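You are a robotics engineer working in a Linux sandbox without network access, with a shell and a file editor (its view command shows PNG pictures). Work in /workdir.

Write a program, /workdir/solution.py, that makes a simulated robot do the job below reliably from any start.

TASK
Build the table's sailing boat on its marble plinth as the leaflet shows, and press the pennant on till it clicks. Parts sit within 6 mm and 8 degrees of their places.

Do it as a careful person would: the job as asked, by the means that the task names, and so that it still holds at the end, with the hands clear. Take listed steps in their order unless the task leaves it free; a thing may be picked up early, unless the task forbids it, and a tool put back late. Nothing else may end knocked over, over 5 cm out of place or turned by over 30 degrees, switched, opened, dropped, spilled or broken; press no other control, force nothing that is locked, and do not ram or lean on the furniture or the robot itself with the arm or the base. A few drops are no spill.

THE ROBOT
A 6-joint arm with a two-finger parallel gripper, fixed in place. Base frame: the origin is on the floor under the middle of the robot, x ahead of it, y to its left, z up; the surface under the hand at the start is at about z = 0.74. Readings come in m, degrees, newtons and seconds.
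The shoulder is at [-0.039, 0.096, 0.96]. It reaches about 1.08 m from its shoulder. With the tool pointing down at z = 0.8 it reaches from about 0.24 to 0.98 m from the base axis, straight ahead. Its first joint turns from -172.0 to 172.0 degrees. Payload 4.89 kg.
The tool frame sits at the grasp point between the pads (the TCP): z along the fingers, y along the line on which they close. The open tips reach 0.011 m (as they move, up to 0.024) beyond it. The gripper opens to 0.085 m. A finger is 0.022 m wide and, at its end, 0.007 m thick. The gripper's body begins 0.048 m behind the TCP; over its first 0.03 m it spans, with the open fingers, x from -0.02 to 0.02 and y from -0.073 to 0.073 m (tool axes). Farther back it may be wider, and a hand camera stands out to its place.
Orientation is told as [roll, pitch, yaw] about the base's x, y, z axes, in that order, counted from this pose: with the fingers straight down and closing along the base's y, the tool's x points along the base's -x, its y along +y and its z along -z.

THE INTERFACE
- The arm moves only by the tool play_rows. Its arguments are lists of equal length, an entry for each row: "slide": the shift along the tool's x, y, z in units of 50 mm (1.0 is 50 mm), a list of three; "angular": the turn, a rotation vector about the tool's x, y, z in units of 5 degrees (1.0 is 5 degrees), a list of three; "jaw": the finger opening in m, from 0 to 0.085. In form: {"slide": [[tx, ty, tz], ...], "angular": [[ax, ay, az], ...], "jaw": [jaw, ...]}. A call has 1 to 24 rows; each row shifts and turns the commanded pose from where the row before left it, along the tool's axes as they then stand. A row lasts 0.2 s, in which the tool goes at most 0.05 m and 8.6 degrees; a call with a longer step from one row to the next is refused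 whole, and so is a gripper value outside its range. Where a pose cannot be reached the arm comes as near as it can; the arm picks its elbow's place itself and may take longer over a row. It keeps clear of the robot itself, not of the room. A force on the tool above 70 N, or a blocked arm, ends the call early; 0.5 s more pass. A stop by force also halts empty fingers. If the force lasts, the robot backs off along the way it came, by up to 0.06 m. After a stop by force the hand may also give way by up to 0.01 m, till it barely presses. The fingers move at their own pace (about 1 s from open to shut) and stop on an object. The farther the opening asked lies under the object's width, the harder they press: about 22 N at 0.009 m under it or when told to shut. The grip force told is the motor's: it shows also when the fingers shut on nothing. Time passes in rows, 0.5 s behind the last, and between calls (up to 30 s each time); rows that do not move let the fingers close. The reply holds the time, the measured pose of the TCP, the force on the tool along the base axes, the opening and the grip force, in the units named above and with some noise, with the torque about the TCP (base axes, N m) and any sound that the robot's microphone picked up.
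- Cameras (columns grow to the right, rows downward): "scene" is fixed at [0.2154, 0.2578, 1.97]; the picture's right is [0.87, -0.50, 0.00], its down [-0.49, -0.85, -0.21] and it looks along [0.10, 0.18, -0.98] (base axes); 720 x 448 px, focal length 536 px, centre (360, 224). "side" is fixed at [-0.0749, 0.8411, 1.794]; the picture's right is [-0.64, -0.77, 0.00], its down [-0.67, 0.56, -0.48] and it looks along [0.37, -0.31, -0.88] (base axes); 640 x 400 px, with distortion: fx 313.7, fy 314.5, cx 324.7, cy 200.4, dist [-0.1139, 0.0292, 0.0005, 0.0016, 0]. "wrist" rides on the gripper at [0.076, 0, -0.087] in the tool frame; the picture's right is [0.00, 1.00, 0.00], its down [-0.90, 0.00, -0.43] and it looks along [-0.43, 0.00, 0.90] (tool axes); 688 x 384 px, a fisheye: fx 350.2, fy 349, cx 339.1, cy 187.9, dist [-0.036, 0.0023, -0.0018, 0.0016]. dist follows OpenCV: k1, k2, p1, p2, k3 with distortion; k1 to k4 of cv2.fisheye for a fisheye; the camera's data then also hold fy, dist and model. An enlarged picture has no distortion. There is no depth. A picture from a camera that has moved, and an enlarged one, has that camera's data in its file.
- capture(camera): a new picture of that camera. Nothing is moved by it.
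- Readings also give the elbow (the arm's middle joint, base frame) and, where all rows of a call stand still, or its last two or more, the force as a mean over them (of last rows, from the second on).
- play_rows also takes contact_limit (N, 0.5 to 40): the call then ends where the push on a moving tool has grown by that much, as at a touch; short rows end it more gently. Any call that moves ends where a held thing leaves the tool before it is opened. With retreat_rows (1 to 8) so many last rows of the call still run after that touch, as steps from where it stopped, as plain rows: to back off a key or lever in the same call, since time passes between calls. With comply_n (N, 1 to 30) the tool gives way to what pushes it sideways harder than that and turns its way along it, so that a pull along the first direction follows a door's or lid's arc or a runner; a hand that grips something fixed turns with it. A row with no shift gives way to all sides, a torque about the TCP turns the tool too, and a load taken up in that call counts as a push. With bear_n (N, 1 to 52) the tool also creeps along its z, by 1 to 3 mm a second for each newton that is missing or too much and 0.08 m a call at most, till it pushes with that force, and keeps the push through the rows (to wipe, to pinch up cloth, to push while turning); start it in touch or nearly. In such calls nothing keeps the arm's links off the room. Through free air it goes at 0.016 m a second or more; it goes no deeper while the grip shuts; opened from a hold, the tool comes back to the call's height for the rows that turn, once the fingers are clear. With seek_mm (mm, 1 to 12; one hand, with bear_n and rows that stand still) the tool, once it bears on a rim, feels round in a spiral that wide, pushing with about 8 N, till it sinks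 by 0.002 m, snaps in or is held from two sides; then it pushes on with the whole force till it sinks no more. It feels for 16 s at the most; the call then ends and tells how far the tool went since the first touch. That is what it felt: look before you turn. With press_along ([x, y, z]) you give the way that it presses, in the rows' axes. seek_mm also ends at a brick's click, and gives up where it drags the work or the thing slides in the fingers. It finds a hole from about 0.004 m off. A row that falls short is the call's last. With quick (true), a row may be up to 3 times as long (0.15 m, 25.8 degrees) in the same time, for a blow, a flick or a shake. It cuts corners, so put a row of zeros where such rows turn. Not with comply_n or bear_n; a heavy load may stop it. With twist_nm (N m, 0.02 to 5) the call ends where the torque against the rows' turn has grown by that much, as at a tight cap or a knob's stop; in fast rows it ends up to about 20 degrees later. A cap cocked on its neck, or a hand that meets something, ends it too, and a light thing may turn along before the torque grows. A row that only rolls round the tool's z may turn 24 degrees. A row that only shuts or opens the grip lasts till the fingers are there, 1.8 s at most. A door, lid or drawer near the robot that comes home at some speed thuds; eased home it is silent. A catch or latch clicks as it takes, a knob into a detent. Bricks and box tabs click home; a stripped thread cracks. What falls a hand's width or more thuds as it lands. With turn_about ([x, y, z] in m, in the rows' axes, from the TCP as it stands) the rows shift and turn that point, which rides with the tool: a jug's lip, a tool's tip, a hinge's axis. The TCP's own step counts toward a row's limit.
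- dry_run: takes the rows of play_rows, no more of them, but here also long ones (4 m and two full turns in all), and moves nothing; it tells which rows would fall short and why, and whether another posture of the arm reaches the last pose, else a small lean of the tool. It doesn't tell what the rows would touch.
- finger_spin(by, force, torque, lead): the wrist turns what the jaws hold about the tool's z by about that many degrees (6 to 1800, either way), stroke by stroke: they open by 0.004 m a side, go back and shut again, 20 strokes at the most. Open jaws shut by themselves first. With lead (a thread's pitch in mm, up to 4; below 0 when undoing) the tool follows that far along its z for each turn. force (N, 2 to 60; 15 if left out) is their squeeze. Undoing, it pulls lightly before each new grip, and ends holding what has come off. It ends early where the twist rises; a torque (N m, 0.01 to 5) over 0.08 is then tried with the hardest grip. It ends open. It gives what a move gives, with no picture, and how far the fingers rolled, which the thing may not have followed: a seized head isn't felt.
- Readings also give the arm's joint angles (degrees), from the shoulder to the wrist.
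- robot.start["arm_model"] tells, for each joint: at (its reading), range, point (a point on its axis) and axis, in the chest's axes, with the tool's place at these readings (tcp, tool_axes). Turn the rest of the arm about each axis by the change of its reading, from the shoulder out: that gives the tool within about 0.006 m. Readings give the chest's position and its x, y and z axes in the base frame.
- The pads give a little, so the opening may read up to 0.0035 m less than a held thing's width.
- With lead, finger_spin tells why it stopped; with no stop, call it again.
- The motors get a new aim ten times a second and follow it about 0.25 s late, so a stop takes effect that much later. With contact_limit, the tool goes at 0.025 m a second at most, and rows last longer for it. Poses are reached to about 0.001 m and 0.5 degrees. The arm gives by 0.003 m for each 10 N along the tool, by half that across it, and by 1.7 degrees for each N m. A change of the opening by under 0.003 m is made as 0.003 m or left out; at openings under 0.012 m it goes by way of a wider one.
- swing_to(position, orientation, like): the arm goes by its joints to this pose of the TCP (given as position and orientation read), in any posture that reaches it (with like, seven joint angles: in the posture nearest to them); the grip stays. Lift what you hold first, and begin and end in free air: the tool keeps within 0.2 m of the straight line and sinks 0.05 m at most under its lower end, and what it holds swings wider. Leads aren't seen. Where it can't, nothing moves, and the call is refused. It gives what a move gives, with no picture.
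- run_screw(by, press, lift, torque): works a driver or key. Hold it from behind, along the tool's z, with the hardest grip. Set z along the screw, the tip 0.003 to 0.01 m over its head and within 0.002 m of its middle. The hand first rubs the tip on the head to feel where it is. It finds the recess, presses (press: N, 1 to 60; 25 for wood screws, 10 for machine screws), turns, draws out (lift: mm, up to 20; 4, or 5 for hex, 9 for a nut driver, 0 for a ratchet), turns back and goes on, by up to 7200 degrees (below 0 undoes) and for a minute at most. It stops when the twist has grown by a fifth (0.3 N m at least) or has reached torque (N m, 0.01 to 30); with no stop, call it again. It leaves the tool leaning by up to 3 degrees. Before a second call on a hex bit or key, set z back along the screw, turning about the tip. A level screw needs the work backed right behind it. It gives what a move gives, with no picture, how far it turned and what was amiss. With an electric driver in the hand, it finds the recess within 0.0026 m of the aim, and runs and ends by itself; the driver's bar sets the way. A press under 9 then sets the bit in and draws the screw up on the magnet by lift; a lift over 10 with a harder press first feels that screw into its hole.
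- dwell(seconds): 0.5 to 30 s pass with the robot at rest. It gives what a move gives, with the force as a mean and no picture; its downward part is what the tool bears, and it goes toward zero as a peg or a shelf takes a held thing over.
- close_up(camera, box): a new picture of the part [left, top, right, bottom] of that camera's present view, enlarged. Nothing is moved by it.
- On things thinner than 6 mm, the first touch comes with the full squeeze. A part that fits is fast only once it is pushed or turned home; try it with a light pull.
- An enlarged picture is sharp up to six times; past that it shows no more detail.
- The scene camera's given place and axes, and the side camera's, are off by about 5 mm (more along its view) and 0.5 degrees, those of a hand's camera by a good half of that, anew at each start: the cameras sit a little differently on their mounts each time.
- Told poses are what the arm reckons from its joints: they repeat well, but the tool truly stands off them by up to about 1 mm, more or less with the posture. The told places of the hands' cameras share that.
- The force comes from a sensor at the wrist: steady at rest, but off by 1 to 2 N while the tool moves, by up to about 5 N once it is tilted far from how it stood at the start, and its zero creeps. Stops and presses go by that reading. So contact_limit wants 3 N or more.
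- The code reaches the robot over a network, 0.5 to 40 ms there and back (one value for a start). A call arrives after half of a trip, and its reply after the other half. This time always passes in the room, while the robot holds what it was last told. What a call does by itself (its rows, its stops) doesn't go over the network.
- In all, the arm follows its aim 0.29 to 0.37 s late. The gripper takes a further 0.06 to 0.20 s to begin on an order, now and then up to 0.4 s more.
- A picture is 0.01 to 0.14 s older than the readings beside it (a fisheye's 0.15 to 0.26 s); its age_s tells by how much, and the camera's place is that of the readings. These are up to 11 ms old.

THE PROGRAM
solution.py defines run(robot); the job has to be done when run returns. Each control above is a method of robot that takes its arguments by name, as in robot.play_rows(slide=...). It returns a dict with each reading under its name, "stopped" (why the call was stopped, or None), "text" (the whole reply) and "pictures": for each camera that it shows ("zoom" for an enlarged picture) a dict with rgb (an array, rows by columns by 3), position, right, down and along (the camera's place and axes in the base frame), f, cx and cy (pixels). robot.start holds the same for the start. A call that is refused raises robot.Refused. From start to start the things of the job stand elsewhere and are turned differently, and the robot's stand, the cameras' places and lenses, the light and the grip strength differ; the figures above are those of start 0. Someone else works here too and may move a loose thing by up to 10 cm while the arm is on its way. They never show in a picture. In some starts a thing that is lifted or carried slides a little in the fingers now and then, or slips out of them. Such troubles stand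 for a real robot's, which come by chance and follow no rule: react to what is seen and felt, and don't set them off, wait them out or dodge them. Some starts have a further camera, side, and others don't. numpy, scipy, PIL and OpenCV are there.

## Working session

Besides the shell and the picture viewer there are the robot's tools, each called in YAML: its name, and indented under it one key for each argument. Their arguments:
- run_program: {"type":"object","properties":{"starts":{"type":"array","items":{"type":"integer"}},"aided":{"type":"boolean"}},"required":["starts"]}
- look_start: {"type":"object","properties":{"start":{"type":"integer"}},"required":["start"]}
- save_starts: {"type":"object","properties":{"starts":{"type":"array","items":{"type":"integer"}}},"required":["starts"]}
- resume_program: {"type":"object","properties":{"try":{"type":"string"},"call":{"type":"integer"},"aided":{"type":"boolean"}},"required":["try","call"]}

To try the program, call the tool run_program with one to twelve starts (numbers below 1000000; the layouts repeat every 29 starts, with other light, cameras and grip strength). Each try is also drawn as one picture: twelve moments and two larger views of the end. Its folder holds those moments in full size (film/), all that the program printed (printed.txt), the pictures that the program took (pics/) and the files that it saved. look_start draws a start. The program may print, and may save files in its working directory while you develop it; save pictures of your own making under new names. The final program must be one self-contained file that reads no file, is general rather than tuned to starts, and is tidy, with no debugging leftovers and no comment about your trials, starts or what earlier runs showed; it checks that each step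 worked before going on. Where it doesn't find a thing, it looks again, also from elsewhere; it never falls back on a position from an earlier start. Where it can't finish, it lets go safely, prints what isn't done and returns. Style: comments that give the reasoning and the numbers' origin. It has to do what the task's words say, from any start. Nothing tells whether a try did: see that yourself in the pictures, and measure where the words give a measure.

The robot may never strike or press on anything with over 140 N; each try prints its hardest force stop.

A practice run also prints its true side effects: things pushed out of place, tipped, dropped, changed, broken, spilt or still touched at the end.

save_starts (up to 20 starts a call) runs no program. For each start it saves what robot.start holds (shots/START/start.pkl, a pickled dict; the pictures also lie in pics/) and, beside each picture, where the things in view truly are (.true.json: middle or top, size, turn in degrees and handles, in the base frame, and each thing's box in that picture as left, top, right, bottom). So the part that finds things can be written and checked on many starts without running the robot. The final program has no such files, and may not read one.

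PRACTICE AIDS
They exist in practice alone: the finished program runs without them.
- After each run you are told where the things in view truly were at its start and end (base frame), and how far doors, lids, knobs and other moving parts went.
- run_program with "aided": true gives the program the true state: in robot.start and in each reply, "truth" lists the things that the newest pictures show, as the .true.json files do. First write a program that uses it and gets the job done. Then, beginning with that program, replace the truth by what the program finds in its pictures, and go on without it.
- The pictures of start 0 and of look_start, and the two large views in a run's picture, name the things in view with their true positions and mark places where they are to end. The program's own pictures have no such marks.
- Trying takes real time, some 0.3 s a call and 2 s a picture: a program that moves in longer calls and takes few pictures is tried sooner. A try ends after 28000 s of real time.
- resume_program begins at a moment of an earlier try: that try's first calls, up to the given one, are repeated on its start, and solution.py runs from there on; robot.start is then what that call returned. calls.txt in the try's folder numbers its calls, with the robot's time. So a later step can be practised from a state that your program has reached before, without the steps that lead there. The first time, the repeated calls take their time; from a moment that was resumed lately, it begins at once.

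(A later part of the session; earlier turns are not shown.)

run_program:
  starts: [3,9,10,11,12,13]
  aided: true

```text
start 3: the program ran to its end; ended at 152 s after 56 calls; force stops 0; side effects: none; picture: runs/020_start3/film.png
truly, at the start (base frame, m): boat hull middle [0.371, 0.826, 0.771], turned 24.0 degrees; blue cabin middle [0.803, 0.624, 0.75], turned -55.0 degrees; red lifebuoy middle [0.043, 0.718, 0.745], turned -152.0 degrees; steering wheel middle [0.174, 0.539, 0.771], turned 67.0 degrees; boat rudder middle [0.441, 0.551, 0.746], turned -42.0 degrees; blue mizzen sail middle [0.111, 0.512, 0.816], turned 1.0 degrees; orange jib sail middle [0.636, 0.614, 0.83], turned -1.0 degrees; white main sail middle [0.09, 0.582, 0.846], turned 1.0 degrees; red pennant middle [0.669, 0.543, 0.781], turned -1.0 degrees; sail block middle [0.081, 0.547, 0.755], turned 1.0 degrees; marble plinth middle [0.35, 0.655, 0.763], turned 0.0 degrees
truly, at the end (base frame, m): boat hull middle [0.371, 0.826, 0.771], turned 24.0 degrees; blue cabin middle [0.803, 0.624, 0.75], turned -55.0 degrees; red lifebuoy middle [0.043, 0.718, 0.745], turned -152.0 degrees; steering wheel middle [0.174, 0.539, 0.771], turned 67.0 degrees; boat rudder middle [0.441, 0.551, 0.746], turned -42.0 degrees; blue mizzen sail middle [0.111, 0.512, 0.816], turned 1.0 degrees; orange jib sail middle [0.636, 0.614, 0.83], turned -1.0 degrees; white main sail middle [0.09, 0.582, 0.846], turned 1.0 degrees; red pennant middle [0.669, 0.543, 0.781], turned -1.0 degrees
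 [-0.   -0.   -1.47] err [-3.29  3.85 -0.  ]
[ 45   120]  fit#78 fittings block q=0.09 d=0.84 moved [-0.66  2.37 -0.  ] [-0.    0.   -0.26] err [-6.22  1.59 -0.  ]
[ 45   120]  presence fitt 0.73/1.0, fitt 0.72/1.0, fitt 0.46/1.0
[ 45   120]  fit#79 hull q=0.85 d=0.43 moved [ 2.41  0.08 -0.  ] [-0.    0.   -0.88] err [-3.41  3.15 -0.  ]
[ 45   120]  fit#80 hull q=0.68 d=0.73 moved [11.97 -0.26 -0.  ] [ 0.   -0.   -0.71] err [-51.2  -17.27  -0.  ]
[ 45   120]  fit#81 hull q=0.35 d=0.62 moved [ 0.19 -0.05  0.12] [ 0.   -0.16 -0.07] err [-6.76  9.54 -1.64]
[ 45   120]  presence hull 0.58/1.0, hull 0.47/1.0, hull 0.30/1.0
[ 45   120]  look_into_block
[ 48   133]   fit#82 sail block q=0.50 d=0.48 moved [-1.37  0.53  0.  ] [-0.    0.    1.23] err [-0.04  1.74  0.02]
[ 48   133]  presence mizz 0.20/1.0, main 0.53/1.0, mizz -0.65/1.0, main -0.47/1.0, jib -0.48/1.0, penn -0.25/1.0, jib -0.40/1.0, penn -0.56/1.0, mizz 0.20/1.0, main 0.53/1.0, jib -0.48/1.0, penn -0.25/1.0
[ 48   133]  look_into_block
[ 49   137]   aim off [2.04 0.39] [ 23.8  26.8  73.5 106.1  76.3 -65.7]
[ 51   138]   fit#83 sail block q=0.48 d=0.51 moved [-1.03  2.33  0.  ] [-0.    0.   -1.34] err [548.34  33.46   0.02]
[ 51   138]  presence mizz -0.46/1.0, main -0.62/1.0, mizz -0.37/1.0, main -0.51/1.0, jib -0.43/1.0, penn -0.62/1.0, jib 0.53/1.0, penn 0.10/1.0, jib 0.53/1.0, penn 0.10/1.0, mizz -0.37/1.0, main -0.51/1.0
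[ 51   138]  identify plinth
[ 54   142]   fit#84 plinth q=0.42 d=0.64 moved [ 1.55 -2.8   0.  ] [ 0.    0.   -0.01] err [-2.51  1.57  0.  ]
[ 54   142]   presence plin 0.63/1.0
[ 54   142]   fit#85 plinth q=0.42 d=0.66 moved [-1.27  2.43  0.  ] [-0.   -0.   -0.01] err [-2.8   1.93  0.  ]
[ 54   142]   presence plin 0.62/1.0
[ 54   142]   fit#86 plinth q=0.09 d=0.89 moved [-2.09 -0.86  0.  ] [ 0.   -0.    1.79] err [ 5.96 26.44  0.  ]
[ 54   142]   presence plin 0.22/1.0
[ 54   142]   fit#87 plinth q=0.10 d=0.89 moved [2.05 1.04 0.  ] [0.  0.  2.5] err [ 5.89 26.27  0.  ]
[ 54   142]   presence plin 0.23/1.0
[ 54   142]   fit#88 plinth q=0.02 d=0.97 moved [ 0.66  0.15 -0.  ] [ 0.   -0.   -0.53] err [ 4.66 -5.26 -0.  ]
[ 54   142]  presence plin 0.16/1.0
[ 54   142]  identify -> False
Looking again, as the plinth is not where the overview showed it.
Not done, as the kit cannot be made out. Not in place: hull, cabin, lifebuoy, wheel, rudder, mizzen, jib, main sail, pennant.
[ 56   152] aim off [2.17 0.41] [-10.9   2.7  95.5  98.2  89.6 -84.8]
[ 56   152] end cpu 38.23814738 pics 16

start 9: the program ran to its end; ended at 683 s after 442 calls; force stops 0; side effects: none; picture: runs/020_start9/film.png
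truly, at the start (base frame, m): boat hull middle [0.727, 0.389, 0.771], turned -59.0 degrees; blue cabin middle [0.706, 0.069, 0.75], turned -39.0 degrees; red lifebuoy middle [0.263, 0.449, 0.745], turned 162.0 degrees; steering wheel middle [0.294, 0.788, 0.748], turned -53.0 degrees; boat rudder middle [0.507, 0.489, 0.746], turned -145.0 degrees; blue mizzen sail middle [0.197, 0.623, 0.816], turned -56.0 degrees; orange jib sail middle [0.541, 0.216, 0.83], turned -15.0 degrees; white main sail middle [0.243, 0.679, 0.846], turned -56.0 degrees; red pennant middle [0.557, 0.139, 0.781], turned -15.0 degrees; fittings block middle [0.524, 0.184, 0.76], turned -15.0 degrees; marble plinth middle [0.428, 0.428, 0.763], turned -45.0 degrees
truly, at the end (base frame, m): boat hull middle [0.435, 0.421, 0.801], turned -45.0 degrees; blue cabin middle [0.43, 0.426, 0.826], turned -45.0 degrees; red lifebuoy middle [0.486, 0.372, 0.822], turned -45.0 degrees; steering wheel middle [0.385, 0.47, 0.825], turned -45.0 degrees; boat rudder middle [0.318, 0.536, 0.81], turned -45.0 degrees; blue mizzen sail middle [0.342, 0.513, 0.861], turned -45.0 degrees; orange jib sail middle [0.493, 0.365, 0.876], turned -45.0 degrees; white main sail middle [0.41, 0.445, 0.892], turned -45.0 degrees; red pennant middle [0.429, 0.427, 0.991], turned -46.0 degrees
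0.08  0.35 -0.01] [ 0.   -0.01  1.27] err [-0.9   0.67 15.99]
[417   654] measure -> True
[417   654] build hull
[417   654] DONE hull [ 0.16 -0.19  0.03] [-0.25  0.02  0.11] cpu 69 pics 63
[417   654] measure cabin
[420   657]  fit#119 cabin q=0.93 d=0.15 moved [ 0.27 -0.04 -0.7 ] [-0.05  0.08  0.35] err [-0.71  0.41  0.22]
[420   657] measure -> True
[420   657] build cabin
[420   657] DONE cabin [0.2  0.62 0.11] [0.34 0.13 0.28] cpu 69 pics 64
[420   657] measure lifebuoy
[423   661]  fit#120 lifebuoy q=0.83 d=0.13 moved [1.39 0.37 0.26] [ 0.36  0.41 -0.08] err [-1.18 -0.54  0.82]
[423   661] measure -> True
[423   661] build lifebuoy
[423   661] DONE lifebuoy [1.31 0.9  1.63] [ 0.73  0.35 -0.45] cpu 69 pics 65
[423   661] measure wheel
[426   664]  fit#121 wheel q=0.93 d=0.02 moved [ 1.18  0.36 -0.98] [-0.31 -0.17  0.21] err [-0.99  0.99  0.81]
[426   664] measure -> True
[426   664] build wheel
[426   664] DONE wheel [-0.08  0.04  0.44] [ 0.28 -2.05 -0.04] cpu 70 pics 66
[426   664] measure rudder
[429   668]  fit#122 rudder q=0.98 d=0.00 moved [-0.47 -0.36 -0.74] [-0.08  0.01  0.05] err [ 0.01  0.85 -0.6 ]
[429   668] measure -> True
[429   668] build rudder
[429   668] DONE rudder [0.19 0.05 0.15] [-0.14 -1.99 -0.02] cpu 70 pics 67
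[429   668] measure mizzen
[432   670]  fit#123 mizzen q=0.97 d=0.02 moved [ 0.26 -0.32 -0.4 ] [ 0.47 -0.31 -0.08] err [-1.24  0.85  0.47]
[432   670] measure -> True
[432   670] build mizzen
[432   670] DONE mizzen [0.21 0.26 0.16] [ 0.93 -2.86 -0.15] cpu 70 pics 68
[432   670] measure jib
[435   675]  fit#124 jib q=0.73 d=0.25 moved [-0.41 -0.05  0.16] [-0.21 -0.33 -0.04] err [-1.18 -0.69  0.58]
[435   675] measure -> True
[435   675] build jib
[435   675] DONE jib [-0.13  0.56  1.1 ] [-0.06 -1.7   0.29] cpu 70 pics 69
[435   675] measure main sail
[438   677]  fit#125 main sail q=0.96 d=0.02 moved [ 0.26 -0.52  0.79] [-0.09  0.02  0.12] err [-0.39  0.35  1.1 ]
[438   677] measure -> True
[438   677] build main sail
[438   677] DONE main sail [-0.06 -0.05  0.86] [ 0.14 -2.2   0.16] cpu 70 pics 70
[438   677] measure pennant
[441   679]  fit#126 pennant q=0.91 d=0.17 moved [-0.31  0.19 -2.47] [ 0.16 -0.19 -0.62] err [0.09 0.62 0.55]
[441   679] measure -> True
[441   679] build pennant
[441   679] DONE pennant [-0.52  0.48 -0.44] [ 0.04 -0.43 -1.48] cpu 70 pics 71
The boat is built, and its pennant has clicked.
[442   683] aim off [2.81 0.17] [-33.1   2.8  94.9  97.9  90.  -45.8]
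[442   683] end cpu 70.453742444 pics 71

start 10: the program ran to its end; ended at 711 s after 448 calls; force stops 0; side effects: none; picture: runs/020_start10/film.png
truly, at the start (base frame, m): boat hull middle [0.524, 0.6, 0.771], turned -34.0 degrees; blue cabin middle [0.718, 0.371, 0.75], turned -40.0 degrees; red lifebuoy middle [0.182, 0.46, 0.745], turned 142.0 degrees; steering wheel middle [0.365, 0.774, 0.748], turned 179.0 degrees; boat rudder middle [0.368, 0.334, 0.746], turned -159.0 degrees; blue mizzen sail middle [0.243, 0.632, 0.816], turned -45.0 degrees; orange jib sail middle [0.589, 0.185, 0.83], turned -81.0 degrees; white main sail middle [0.278, 0.695, 0.846], turned -45.0 degrees; red pennant middle [0.525, 0.14, 0.781], turned -81.0 degrees; sail block middle [0.247, 0.677, 0.755], turned -45.0 degrees; marble plinth middle [0.463, 0.463, 0.763], turned -45.0 degrees
truly, at the end (base frame, m): boat hull middle [0.47, 0.456, 0.801], turned -45.0 degrees; blue cabin middle [0.465, 0.461, 0.826], turned -44.0 degrees; red lifebuoy middle [0.52, 0.408, 0.822], turned -135.0 degrees; steering wheel middle [0.42, 0.505, 0.825], turned -45.0 degrees; boat rudder middle [0.353, 0.571, 0.81], turned -45.0 degrees; blue mizzen sail middle [0.376, 0.548, 0.861], turned -45.0 degrees; orange jib sail middle [0.528, 0.4, 0.876], turned -45.0 degrees; white main sail middle [0.446, 0.481, 0.892], turned -45.0 degrees; red pennant middle [0.465, 0.463, 0.991], turned -45.0 degrees
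 1.7   2.59 -4.78]
[423   681]  fit#134 hull q=0.01 d=0.98 moved [-0.31 -0.2  -0.02] [ 0.    0.02 -0.29] err [-0.02  0.06 15.85]
[423   681] measure -> True
[423   681] build hull
[423   681] DONE hull [-0.17 -0.39  0.72] [-0.1  -0.03  0.48] cpu 81 pics 62
[423   681] measure cabin
[426   684]  fit#135 cabin q=0.90 d=0.22 moved [-0.16 -0.59 -0.58] [0.26 0.02 0.03] err [0.05 0.02 0.56]
[426   684] measure -> True
[426   684] build cabin
[426   684] DONE cabin [-0.08  0.3   0.04] [0.28 0.05 0.33] cpu 82 pics 63
[426   684] measure lifebuoy
[429   689]  fit#136 lifebuoy q=0.83 d=0.13 moved [ 1.3   0.5  -0.41] [-0.04  0.31  0.03] err [-0.17 -2.3   1.09]
[429   689] measure -> True
[429   689] build lifebuoy
[429   689] DONE lifebuoy [ 0.75 -0.5   1.26] [ 0.46  0.38 -0.08] cpu 82 pics 64
[429   689] measure wheel
[432   692]  fit#137 wheel q=0.92 d=0.02 moved [ 0.36 -0.22 -1.16] [ 0.02 -0.66 -0.53] err [0.35 0.06 0.69]
[432   692] measure -> True
[432   692] build wheel
[432   692] DONE wheel [ 0.34 -0.06  0.02] [ 0.31 -1.49 -0.15] cpu 82 pics 65
[432   692] measure rudder
[435   696]  fit#138 rudder q=0.97 d=0.01 moved [ 0.28 -0.41 -0.71] [-0.43  0.21  0.22] err [ 0.4   0.2  -0.17]
[435   696] measure -> True
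[435   696] build rudder
[435   696] DONE rudder [-0.23 -0.2   0.55] [-0.08 -2.01  0.25] cpu 82 pics 66
[435   696] measure mizzen
[438   698]  fit#139 mizzen q=0.98 d=0.00 moved [ 0.72 -0.33 -1.01] [ 0.12  0.03 -0.  ] err [-0.11 -0.36  0.64]
[438   698] measure -> True
[438   698] build mizzen
[438   698] DONE mizzen [-0.36 -0.9  -0.14] [ 0.31 -2.22  0.22] cpu 83 pics 67
[438   698] measure jib
[441   703]  fit#140 jib q=0.88 d=0.18 moved [ 1.02 -0.1  -1.19] [-0.41  0.02 -0.3 ] err [-0.07 -1.81  0.11]
[441   703] measure -> True
[441   703] build jib
[441   703] DONE jib [0.63 0.36 0.04] [ 0.53 -1.85  0.14] cpu 83 pics 68
[441   703] measure main sail
[444   705]  fit#141 main sail q=0.97 d=0.01 moved [ 0.05 -0.37 -0.33] [ 0.07  0.14 -0.08] err [ 0.23 -0.71  0.58]
[444   705] measure -> True
[444   705] build main sail
[444   705] DONE main sail [ 0.2   0.37 -0.03] [-0.1  -2.2   0.09] cpu 83 pics 69
[444   705] measure pennant
[447   708]  fit#142 pennant q=0.91 d=0.18 moved [ 0.01 -0.13 -2.01] [ 0.09 -0.07 -0.68] err [ 0.81 -0.72  0.68]
[447   708] measure -> True
[447   708] build pennant
[447   708] DONE pennant [0.01 0.38 0.11] [ 0.05 -0.4  -0.87] cpu 83 pics 70
The boat is built, and its pennant has clicked.
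[448   711] end cpu 83.007368873 pics 70

start 11: the program ran to its end; ended at 137 s after 54 calls; force stops 0; side effects: none; picture: runs/020_start11/film.png
truly, at the start (base frame, m): boat hull middle [0.271, 0.76, 0.771], turned 4.0 degrees; blue cabin middle [0.772, 0.579, 0.75], turned -73.0 degrees; red lifebuoy middle [0.073, 0.641, 0.745], turned 155.0 degrees; steering wheel middle [0.062, 0.817, 0.748], turned 64.0 degrees; boat rudder middle [0.434, 0.69, 0.761], turned -7.0 degrees; blue mizzen sail middle [-0.038, 0.563, 0.816], turned 18.0 degrees; orange jib sail middle [0.589, 0.636, 0.83], turned -5.0 degrees; white main sail middle [-0.079, 0.623, 0.846], turned 18.0 degrees; red pennant middle [0.616, 0.563, 0.781], turned -5.0 degrees
truly, at the end (base frame, m): boat hull middle [0.271, 0.76, 0.771], turned 4.0 degrees; blue cabin middle [0.772, 0.579, 0.75], turned -73.0 degrees; red lifebuoy middle [0.073, 0.641, 0.745], turned 155.0 degrees; steering wheel middle [0.062, 0.817, 0.748], turned 64.0 degrees; boat rudder middle [0.434, 0.69, 0.761], turned -7.0 degrees; blue mizzen sail middle [-0.038, 0.563, 0.816], turned 18.0 degrees; orange jib sail middle [0.589, 0.636, 0.83], turned -5.0 degrees; white main sail middle [-0.079, 0.623, 0.846], turned 18.0 degrees; red pennant middle [0.616, 0.563, 0.781], turned -5.0 degrees; sail block middle [-0.077, 0.587, 0.755], turned 18.0 degrees
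43   104]  fit#77 fittings block q=0.79 d=0.14 moved [-2.91 -0.3   0.  ] [-0.  -0.  -0.6] err [-667.75    2.42    0.  ]
[ 43   104]  fit#78 fittings block q=0.11 d=0.83 moved [ 0.89 -1.31  0.  ] [0.   0.   1.07] err [-671.99    1.45    0.  ]
[ 43   104]  presence fitt 0.67/1.0, fitt 0.66/1.0, fitt 0.42/1.0
[ 43   104]  fit#79 hull q=0.65 d=0.30 moved [-0.23 -3.98  0.  ] [ 0.    0.   -2.46] err [-10.36  13.64   0.  ]
[ 43   104]  fit#80 hull q=0.34 d=0.82 moved [ 3.81  4.56 -0.  ] [-0.  -0.  -0.2] err [-29.51   9.2   -0.  ]
[ 43   104]  fit#81 hull q=0.19 d=0.78 moved [-0.99  1.9   4.17] [-0.01 -0.59  0.26] err [-29.52  15.14  -1.64]
[ 43   104]  presence hull 0.66/1.0, hull 0.56/1.0, hull 0.31/1.0
[ 43   104]  look_into_block
[ 46   118]   fit#82 sail block q=0.48 d=0.52 moved [-3.1  -1.89 -0.  ] [-0.   0.   0.9] err [657.55  13.67   0.02]
[ 46   118]  presence mizz -0.29/1.0, main -0.53/1.0, mizz -0.49/1.0, main -0.59/1.0, jib 0.45/1.0, penn 0.20/1.0, jib -0.36/1.0, penn -0.40/1.0, jib 0.45/1.0, penn 0.20/1.0, jib -0.36/1.0, penn -0.40/1.0
[ 46   118]  look_into_block
[ 49   123]   fit#83 sail block q=0.50 d=0.48 moved [ 0.63  2.62 -0.  ] [0.   0.   0.56] err [5.24 0.59 0.02]
[ 49   123]  presence mizz 0.12/1.0, main 0.46/1.0, mizz -0.63/1.0, main -0.39/1.0, jib -0.50/1.0, penn -0.24/1.0, jib -0.30/1.0, penn -0.53/1.0, mizz 0.12/1.0, main 0.46/1.0, jib -0.50/1.0, penn -0.24/1.0
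[ 49   123]  identify plinth
[ 52   127]   fit#84 plinth q=0.44 d=0.54 moved [-2.13 -0.98 -0.  ] [-0.   -0.    0.35] err [ 3.15 -4.34 -0.  ]
[ 52   127]   presence plin 0.60/1.0
[ 52   127]   fit#85 plinth q=0.44 d=0.54 moved [ 2.12  0.62 -0.  ] [0.   0.   0.34] err [ 3.15 -3.97 -0.  ]
[ 52   127]   presence plin 0.59/1.0
[ 52   127]   fit#86 plinth q=0.11 d=0.88 moved [-1.27 -1.61 -0.  ] [ 0.    0.   -5.13] err [-2.42 15.97 -0.  ]
[ 52   127]   presence plin 0.27/1.0
[ 52   127]   fit#87 plinth q=0.11 d=0.88 moved [ 1.28  1.76 -0.  ] [-0.   0.  -4.5] err [-2.52 16.09 -0.  ]
[ 52   127]   presence plin 0.26/1.0
[ 52   127]   fit#88 plinth q=0.10 d=0.88 moved [ 1.9 -2.3 -0. ] [ 0.   -0.    4.16] err [ 5.91 17.42 -0.  ]
[ 52   127]  presence plin 0.25/1.0
[ 52   127]  identify -> False
Looking again, as the plinth is not where the overview showed it.
Not done, as the kit cannot be made out. Not in place: hull, cabin, lifebuoy, wheel, rudder, mizzen, jib, main sail, pennant.
[ 54   137] aim off [2.01 0.32] [117.    3.4  94.6  97.7  89.9  20.7]
[ 54   137] end cpu 37.449206292 pics 16

start 12: the program ran to its end; ended at 871 s after 503 calls; force stops 0; side effects: none; picture: runs/020_start12/film.png
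truly, at the start (base frame, m): boat hull middle [0.666, 0.569, 0.771], turned 142.0 degrees; blue cabin middle [0.875, -0.001, 0.75], turned 39.0 degrees; red lifebuoy middle [0.322, 0.781, 0.745], turned 133.0 degrees; steering wheel middle [0.39, 0.717, 0.748], turned -1.0 degrees; boat rudder middle [0.621, 0.217, 0.761], turned 130.0 degrees; blue mizzen sail middle [0.328, 0.508, 0.816], turned -54.0 degrees; orange jib sail middle [0.832, 0.323, 0.83], turned -15.0 degrees; white main sail middle [0.373, 0.566, 0.846], turned -54.0 degrees; red pennant middle [0.846, 0.246, 0.781], turned -15.0 degrees
truly, at the end (base frame, m): boat hull middle [0.576, 0.42, 0.801], turned -45.0 degrees; blue cabin middle [0.571, 0.425, 0.826], turned -45.0 degrees; red lifebuoy middle [0.625, 0.371, 0.822], turned -46.0 degrees; steering wheel middle [0.526, 0.47, 0.825], turned -45.0 degrees; boat rudder middle [0.46, 0.536, 0.81], turned -45.0 degrees; blue mizzen sail middle [0.483, 0.513, 0.861], turned -45.0 degrees; orange jib sail middle [0.633, 0.363, 0.876], turned -45.0 degrees; white main sail middle [0.552, 0.445, 0.892], turned -45.0 degrees; red pennant middle [0.571, 0.427, 0.991], turned -46.0 degrees
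41]
[478   838]  fit#222 hull q=0.01 d=0.98 moved [ 0.17 -0.11 -0.01] [0.   0.05 0.12] err [-1.56  1.01 15.59]
[478   838] measure -> True
[478   838] build hull
[478   838] DONE hull [-0.   -0.65  0.65] [-0.02  0.05  0.01] cpu 113 pics 86
[478   838] measure cabin
[481   843]  fit#223 cabin q=0.89 d=0.09 moved [-0.17 -0.33 -0.58] [ 0.03 -0.12  0.05] err [-1.09  0.1   0.11]
[481   843] measure -> True
[481   843] build cabin
[481   843] DONE cabin [ 0.16 -0.19 -0.4 ] [ 0.25 -0.06  0.08] cpu 113 pics 87
[481   843] measure lifebuoy
[484   847]  fit#224 lifebuoy q=0.84 d=0.13 moved [0.37 0.02 0.03] [0.07 0.07 0.06] err [-1.38 -0.9   1.11]
[484   847] measure -> True
[484   847] build lifebuoy
[484   847] DONE lifebuoy [ 0.01 -0.78  1.35] [ 0.51  0.22 -0.52] cpu 113 pics 88
[484   847] measure wheel
[487   851]  fit#225 wheel q=0.90 d=0.09 moved [ 0.81  0.01 -1.28] [0.38 0.09 0.12] err [-0.17  0.54  0.55]
[487   851] measure -> True
[487   851] build wheel
[487   851] DONE wheel [-0.16  0.45 -0.29] [ 0.27 -0.5  -0.02] cpu 114 pics 89
[487   851] measure rudder
[490   855]  fit#226 rudder q=0.98 d=0.01 moved [-0.12 -1.16 -0.76] [-0.67  0.04  0.45] err [-1.38  0.18 -0.12]
[490   855] measure -> True
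[490   855] build rudder
[490   855] DONE rudder [-0.36 -1.03  0.34] [-0.12 -2.04  0.28] cpu 114 pics 90
[490   855] measure mizzen
[493   857]  fit#227 mizzen q=0.98 d=0.00 moved [ 0.11 -0.56 -0.69] [ 0.53 -0.08  0.17] err [-1.57  0.02  0.83]
[493   857] measure -> True
[493   857] build mizzen
[493   857] DONE mizzen [-0.39 -0.71 -0.02] [ 0.53 -2.51  0.2 ] cpu 114 pics 91
[493   857] measure jib
[496   863]  fit#228 jib q=0.93 d=0.08 moved [-0.65 -0.03 -0.93] [-0.11 -0.01  0.15] err [-1.62 -1.19  0.07]
[496   863] measure -> True
[496   863] build jib
[496   863] DONE jib [ 0.15 -0.25  0.12] [ 0.79 -1.89  0.16] cpu 114 pics 92
[496   863] measure main sail
[499   865]  fit#229 main sail q=0.97 d=0.01 moved [-0.68 -0.05 -0.85] [-0.2   0.06  0.08] err [-0.96 -0.27  0.3 ]
[499   865] measure -> True
[499   865] build main sail
[499   865] DONE main sail [ 0.05  0.   -0.39] [-0.15 -2.21  0.08] cpu 114 pics 93
[499   865] measure pennant
[502   867]  fit#230 pennant q=0.91 d=0.17 moved [-0.4  -0.64 -1.46] [ 0.19  0.04 -0.59] err [-1.05 -0.34  0.4 ]
[502   867] measure -> True
[502   867] build pennant
[502   867] DONE pennant [-0.57  0.2   0.14] [ 0.11 -0.31 -0.78] cpu 115 pics 94
The boat is built, and its pennant has clicked.
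[503   871] end cpu 114.63572219 pics 94

start 13: the program ran to its end; ended at 779 s after 487 calls; force stops 0; side effects: none; picture: runs/020_start13/film.png
truly, at the start (base frame, m): boat hull middle [0.591, 0.212, 0.771], turned 87.0 degrees; blue cabin middle [0.542, -0.244, 0.75], turned 168.0 degrees; red lifebuoy middle [0.801, 0.338, 0.745], turned 53.0 degrees; steering wheel middle [0.797, 0.566, 0.748], turned 14.0 degrees; boat rudder middle [0.871, 0.08, 0.746], turned -16.0 degrees; blue mizzen sail middle [0.603, 0.468, 0.816], turned -81.0 degrees; orange jib sail middle [0.694, -0.114, 0.83], turned -84.0 degrees; white main sail middle [0.669, 0.499, 0.846], turned -81.0 degrees; red pennant middle [0.628, -0.155, 0.781], turned -84.0 degrees; sail block middle [0.633, 0.502, 0.755], turned -81.0 degrees
truly, at the end (base frame, m): boat hull middle [0.705, 0.19, 0.801], turned -90.0 degrees; blue cabin middle [0.705, 0.197, 0.826], turned -90.0 degrees; red lifebuoy middle [0.704, 0.12, 0.822], turned 89.0 degrees; steering wheel middle [0.705, 0.261, 0.825], turned -91.0 degrees; boat rudder middle [0.706, 0.354, 0.81], turned -90.0 degrees; blue mizzen sail middle [0.706, 0.321, 0.861], turned -90.0 degrees; orange jib sail middle [0.704, 0.109, 0.876], turned -90.0 degrees; white main sail middle [0.705, 0.225, 0.892], turned -90.0 degrees; red pennant middle [0.705, 0.199, 0.991], turned -91.0 degrees
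-0.01 -0.02 -0.28] err [-0.29  0.42 15.65]
[462   750] measure -> True
[462   750] build hull
[462   750] DONE hull [ 0.78 -0.76  0.  ] [-0.1  -0.05 -0.42] cpu 101 pics 72
[462   750] measure cabin
[465   753]  fit#137 cabin q=0.94 d=0.13 moved [ 0.21  0.43 -0.48] [ 0.03 -0.06  0.07] err [-0.02  0.83  0.13]
[465   753] measure -> True
[465   753] build cabin
[465   753] DONE cabin [-0.47  0.15 -0.18] [0.29 0.03 0.1 ] cpu 101 pics 73
[465   753] measure lifebuoy
[468   757]  fit#138 lifebuoy q=0.82 d=0.14 moved [ 0.38 -0.37 -0.09] [0.37 0.13 0.02] err [-1.28 -0.6   1.07]
[468   757] measure -> True
[468   757] build lifebuoy
[468   757] DONE lifebuoy [ 0.96 -1.05  1.4 ] [ 0.73  0.24 -0.26] cpu 101 pics 74
[468   757] measure wheel
[471   760]  fit#139 wheel q=0.91 d=0.07 moved [-0.58 -0.32 -1.11] [0.3  0.03 0.45] err [ 0.52 -0.73  0.61]
[471   760] measure -> True
[471   760] build wheel
[471   760] DONE wheel [ 0.33 -0.25  0.19] [ 0.18 -1.99 -0.49] cpu 102 pics 75
[471   760] measure rudder
[474   764]  fit#140 rudder q=0.98 d=0.00 moved [ 0.25 -1.86 -0.01] [0.25 0.08 0.58] err [ 0.28  0.59 -0.35]
[474   764] measure -> True
[474   764] build rudder
[474   764] DONE rudder [-0.54 -0.68  0.66] [-0.1  -2.06  0.2 ] cpu 102 pics 76
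[474   764] measure mizzen
[477   767]  fit#141 mizzen q=0.98 d=0.00 moved [ 0.25 -0.36  0.31] [ 0.34 -0.18  0.14] err [-0.12  1.16  0.7 ]
[477   767] measure -> True
[477   767] build mizzen
[477   767] DONE mizzen [-0.53 -0.33  0.34] [ 0.59 -2.52  0.08] cpu 102 pics 77
[477   767] measure jib
[480   771]  fit#142 jib q=0.91 d=0.13 moved [ 0.54  0.65 -0.35] [ 0.23 -0.16  0.  ] err [-0.32  0.02 -0.11]
[480   771] measure -> True
[480   771] build jib
[480   771] DONE jib [ 0.1   0.29 -0.06] [ 0.39 -1.77  0.07] cpu 102 pics 78
[480   771] measure main sail
[483   774]  fit#143 main sail q=0.96 d=0.02 moved [ 0.6  -0.71 -1.96] [-0.11  0.36  0.27] err [-0.2  -0.48  0.06]
[483   774] measure -> True
[483   774] build main sail
[483   774] DONE main sail [-0.03 -0.31 -0.42] [ 0.19 -2.12  0.09] cpu 102 pics 79
[483   774] measure pennant
[486   776]  fit#144 pennant q=0.92 d=0.15 moved [-1.   -0.46 -0.46] [ 0.04 -0.57 -0.5 ] err [-0.3  -0.9   0.23]
[486   776] measure -> True
[486   776] build pennant
[486   776] DONE pennant [-0.23  0.03  0.23] [-0.03 -0.44 -0.91] cpu 102 pics 80
The boat is built, and its pennant has clicked.
[487   779] aim off [2.19 0.24] [ 59.7   2.9  95.3  98.4  90.1 -27.4]
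[487   779] end cpu 102.443460951 pics 80
```

```bash
cd /workdir; ls; wc -l src/*.py; cat src/75_scout.py
```

```text
build.sh
dev
lg.sh
mont.py
pics
runs
shots
sm.sh
solution.py
src
src_016
start0
v
    11 src/00_head.py
    83 src/10_geometry.py
   140 src/20_shapes.py
   108 src/25_parts.py
    24 src/30_hand.py
    90 src/32_arm_model.py
   325 src/40_fit.py
   182 src/45_search.py
   127 src/50_room.py
   135 src/55_arm.py
   130 src/60_world.py
   281 src/65_holds.py
   196 src/70_eyes.py
   255 src/75_scout.py
   330 src/80_builder.py
  2417 total
# --------------------------------------------------------------------------- finding things

PRESENT = 0.15        # a thing scores 0.25 to 0.75 where it is, and under 0.15 elsewhere
LOOSE_PARTS = ("hull", "cabin", "lifebuoy", "rudder", "wheel")
ASLANT = (55, 125, 235, 305)      # headings, from the bow, that show all of a part's lean and height


def yaw_step(shape):
    return 6 if shape.radius > 0.08 else 15


def lying(name, shift, yaw):
    """The spreads for a thing on a flat. A part may rock by 1 mm; the plinth and blocks cannot."""
    rise = 1.0 if name in STEPS else 0.05
    tilt = np.degrees(rise / 1000 / SHAPES[name].radius)
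    return spreads((shift, shift, rise / 2), (tilt, tilt, yaw))


def best_of(fits, enough=np.inf):
    """The best of some fits; the rest is not worked out once one is good enough."""
    best = None
    for one in fits:
        if best is None or one.merit > best.merit + 0.05:       # the earlier ones are likelier
            best = one
        if best.merit > enough:
            break
    return best


class Scout:
    """Finds the things, and keeps their places in the world up to date."""

    def __init__(self, eyes):
        self.eyes, self.arm, self.world = eyes, eyes.arm, eyes.world

    def company(self, name):
        """A thing's shape with all that rides on it, and the other bodies."""
        return self.world.assembly(name), self.world.bodies(self.world.family(name))

    def candidates(self, picture, name, count=3):
        """The likeliest places of a thing in a wide picture, the best one first."""
        shape, others = self.company(name)
        evidence = Evidence(picture, others, shape.radius, picture.eye[2] - TABLE)
        found = []
        for pixel in evidence.spots(shape, 6):
            # A part that has fallen may lie on top of whatever is known to stand there.
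            reach = evidence.picture.trace([pixel], others if name in STEPS else [])[0][0]
            flat = max(TABLE, picture.eye[2] + reach * evidence.picture.rays([pixel])[0, 2])
            x, y, _ = evidence.picture.at_height([pixel], flat + apply(RESTS[name][0], shape.middle)[2])[0]
            found += evidence.search(shape, RESTS[name], np.array([x, y, flat]),
                                     0.6 * shape.radius, yaw_step(shape))
        if shape.radius < 0.08:
            return leading(found, shape, count, apart=180)
        fits = [fit([picture], shape, place, spreads((10, 10, 0.1), (0.01, 0.01, 5)), others, 0.016)
                for place in leading(found, shape, count)]
        fits.sort(key=lambda one: -one.support - evidence.presence(shape, one.place)[0])
        return [one.place for one in fits]

    def best_fit(self, pictures, evidences, shape, others, found, spread):
        """Fits the leading guesses; returns the best place, or None if none is borne out."""
        best = 0.0, None
        for guess in leading(found, shape, 5):
            place, support, _ = fit(pictures, shape, guess, spread, others,
                                    min(0.012, shape.radius / 6))
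            presence = np.mean([evidence.presence(shape, place)[0] for evidence in evidences])
            # Glare, or wood behind wood, lowers the presence; a fine outline makes up for that.
            merit = support + presence
            if support > GOOD_FIT and (presence > PRESENT or merit > 0.85) and merit > best[0]:
                best = merit, place
        return best[1]

    def identify(self, name, guess):
        """Looks at a likely place from close by: does the thing lie there, and how?"""
        shape, others = self.company(name)
        self.world.set(name, guess)
        points, spot = apply(guess, shape.cloud), apply(guess, shape.middle)
        pictures, evidences = [], []

        def look(*how):
            pictures.append(self.eyes.view(points, others, *how))
            distance = np.linalg.norm(spot - pictures[-1].eye)
            evidences.append(Evidence(pictures[-1], others, shape.radius, distance))

        look(0.03)
        ground = self.world.ground(spot + 0.005 * UP, self.world.family(name))
        found = evidences[0].search(shape, RESTS[name], ground, 0.03, yaw_step(shape))
        place = self.best_fit(pictures, evidences, shape, others, found, lying(name, 5, 8))
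        if place is None and name in STEPS and evidences[0].shows_paint(shape):
            # It may lean on something or lie on it; a second side tells how high it is.
            look(0.04, [heading(pictures[0].camera) - 90 + side for side in (-110, 110)], 15)
            found = search_in_space(evidences, shape, spot + 0.015 * UP, 0.04)
            place = self.best_fit(pictures, evidences, shape, others, found, spreads(6, 15))
        if place is not None:
            self.world.set(name, place)
        return place is not None

    def wide_pictures(self):
        """Ever new pictures of the table: with the arm on either side, then from the hand."""
        for aside in self.eyes.aside_poses():
            self.arm.go(Room(self.world.bodies()), aside)
            yield self.eyes.overview()
        for x, y in product((0, -0.3, 0.3), (0, -0.2, 0.2)):
            patch = box((x - 0.13, x + 0.13), (y - 0.1, y + 0.1), (0,))
            yield self.eyes.view(apply(self.world.places["plinth"], patch), self.world.bodies(), 0.04)

    def find(self, name, first=()):
        """Looks for a thing in the given pictures, then in new ones, till it is identified."""
        tried = []
        for picture in chain(first, self.wide_pictures()):
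            for guess in self.candidates(picture, name):
                spot = apply(guess, SHAPES[name].middle)
                if sum(np.linalg.norm(spot - other) < 0.015 for other in tried) < 2:
                    tried.append(spot)
                    if self.identify(name, guess):
                        return
        raise Hopeless(f"the {name} is nowhere to be seen")

    def refit(self, name, pictures, width=0.004, rises=(0,)):
        """Fits a thing where it is thought to be, and notes its place if the fit is sound."""
        shape, place, others = SHAPES[name], self.world.places[name], self.world.bodies([name])
        if self.world.berths[name] and name != "hull":        # it can only rock in its hole
            swing = np.degrees(0.002 / min(shape.radius, 0.06))
            spread, frame = spreads((1, 1, 2 if len(rises) > 1 else 1), swing), place
        else:
            spread, frame = lying(name, 2, 3), None
        best = best_of((fit(pictures, shape, shifted(place, rise * UP), spread, others, width, frame)
                        for rise in rises), 0.45)
        if best.sound:
            self.world.set(name, best.place)
        return best

    def measure(self, name, sides=1, width=0.004):
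        """Refits a thing in new views. It may sit higher or lower on its peg than was thought."""
        place, others = self.world.places[name], self.world.bodies([name])
        points = apply(place, SHAPES[name].cloud)
        headings, pictures = [heading(place) + yaw for yaw in ASLANT], []
        for _ in range(sides):
            pictures.append(self.eyes.view(points, others, 0.012, headings, 15))
            used = heading(pictures[-1].camera) - 90
            headings = [one for one in headings if np.cos(np.radians(one - used)) < 0.1]
        rises = (0, 0.005, 0.01, -0.005, 0.016) if self.world.berths[name] else (0,)
        return self.refit(name, pictures, width, rises).sound

    def confirm(self, name):
        """Makes sure how a part stands. All else is aimed from the hull, so it gets two views."""
        if not self.measure(name, 2 if name == "hull" else 1):
            self.relocate(name)

    def relocate(self, name):
        """Finds a thing that a picture did not show as expected: first from two other sides."""
        if self.measure(name, 2, 0.008):
            return
        # It may have been moved together with what it rides on.
        base, stayed = name, self.world.places[name]
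        while self.world.berths[base]:
            base = self.world.berths[base].carrier
        if base != name:
            if not self.measure(base, 2, 0.008):
                self.find(base)
            moved = difference(stayed, self.world.places[name])[0] > 0.002
            if moved and self.measure(name, 2, 0.008):
                return
        if not self.identify(name, stayed):
            self.find(name)

    def refresh(self):
        """Checks in an overview that nothing has been moved, and finds what has."""
        picture = self.eyes.overview()
        evidence = Evidence(picture, [(SHAPES["leaflet"], self.world.places["leaflet"])], 0.02, 1.0)
        loose = [name for name, berth in self.world.berths.items() if not berth and name != "leaflet"]
        for name in loose:
            shape, others = self.company(name)
            place = self.world.places[name]
            score, seen = evidence.presence(shape, place)
            seen *= in_sight(picture.eye, some(apply(place, shape.cloud)), others)
            if seen > 0.7 and score < PRESENT and not self.measure(name):
                self.find(name, [picture])

    def look_into_block(self, guess):
        """Tells which block stands at a place, and which way round, by the parts that it holds."""
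        plain = SHAPES["sail block"]
        others = self.world.bodies(SPARE_X)
        room_taken = apply(guess, box(*zip(plain.low, (*plain.high[:2], SKY - TABLE))))
        outward = min((heading(guess) + yaw for yaw in (90, 270)),
                      key=lambda yaw: -turn("z", yaw)[:2, 0] @ guess[:2, 3])
        picture = self.eyes.view(room_taken, [], 0.02, [outward], 15, SKY)
        distance = np.linalg.norm(guess[:3, 3] - picture.eye)
        found = Evidence(picture, others, plain.radius, distance).search(
            plain, RESTS["sail block"], guess[:3, 3], 0.04, 6)
        place = fit([picture], plain, leading(found, plain, 1)[0], lying("sail block", 8, 5),
                    others, 0.012).place
        evidence = Evidence(picture, [*others, (plain, place)], 0.05, distance)

        def merit(option):
            return np.mean([evidence.presence(SHAPES[part], option[1] @ berth.offset, 4)[0]
                            for part, berth in STOWED.items() if berth.carrier == option[0]])

        *_, second, best = sorted(product(SPARE_X, (place, place @ turn("z", 180))), key=merit)
        if merit(best) - merit(second) < 0.2:         # the true one leads by 0.4 or more
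            raise Trouble("a block is not where the overview showed it")
        return *best, picture

    def calibrate_wrist(self):
        """Finds how the hand's camera sits, and the plinth's exact place, from four sides."""
        shape, others = self.company("plinth")
        place = self.world.places["plinth"]
        points = apply(place, shape.cloud)
        pictures = [self.eyes.view(points, others, 0.015, [heading(place) + yaw], lean)
                    for yaw, lean in ((60, 15), (120, -15), (240, 15), (300, -15))]
        # The task gives about 3 mm and 0.3 degrees for the camera, and 1 mm for the arm.
        fix, plinth = calibrate(pictures, [(shape, place)], spreads(3, 0.4), lying("plinth", 6, 2))
        if plinth.support < 0.6:      # views that agree bear out 0.85 of the outline or more
            raise Trouble("the views of the plinth do not agree")
        self.eyes.wrist_fix = fix
        # The name plate and the thick peg tell the bow from the stern.
        either = [fit(pictures, shape, plinth.place @ turn("z", yaw), spreads(0.2, 0.05), others, 0.001)
                  for yaw in (0, 180)]
        self.world.set("plinth", max(either, key=lambda one: one.support).place)

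    def survey(self, aside):
        """Finds everything on the table. The hand stays high till the masts are known."""
        world, eyes = self.world, self.eyes
        self.arm.go(Room(world.bodies(), SKY), aside)
        world.places.clear()
        world.berths.clear()
        overview = eyes.overview(new_outline=True)
        for name in ("leaflet", "plinth", *SPARE_X, "hull"):
            world.set(name, self.candidates(overview, name)[0])
        rough = dict(world.places)

        blocks = [self.look_into_block(rough[name]) for name in SPARE_X]
        if blocks[0][0] == blocks[1][0]:
            raise Trouble("the two blocks cannot be told apart")
        for block, place, _ in blocks:
            world.set(block, place)
        for part, berth in STOWED.items():
            world.set(part, world.place_of(berth))
        if not self.identify("plinth", rough["plinth"]):
            raise Trouble("the plinth is not where the overview showed it")
        self.calibrate_wrist()
        for block, _, picture in blocks:
            for name in world.family(block):
                self.refit(name, [picture.seen_from(picture.mount @ eyes.wrist_fix)], 0.008)

        # The plinth and the blocks are now known well enough to tell how the scene camera hangs.
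        anchors = [(SHAPES[name], world.places[name]) for name in ("plinth", *SPARE_X)]
        overview.mount = shifted(overview.camera, (world.places["plinth"] - rough["plinth"])[:3, 3])
        calibrate([overview], anchors, spreads(15, 0.7))
        eyes.scene.camera = overview.camera
        for name in ("leaflet", *LOOSE_PARTS):
            world.set(name, self.candidates(overview, name)[0])
        for name in LOOSE_PARTS:
            self.find(name, [overview])
```

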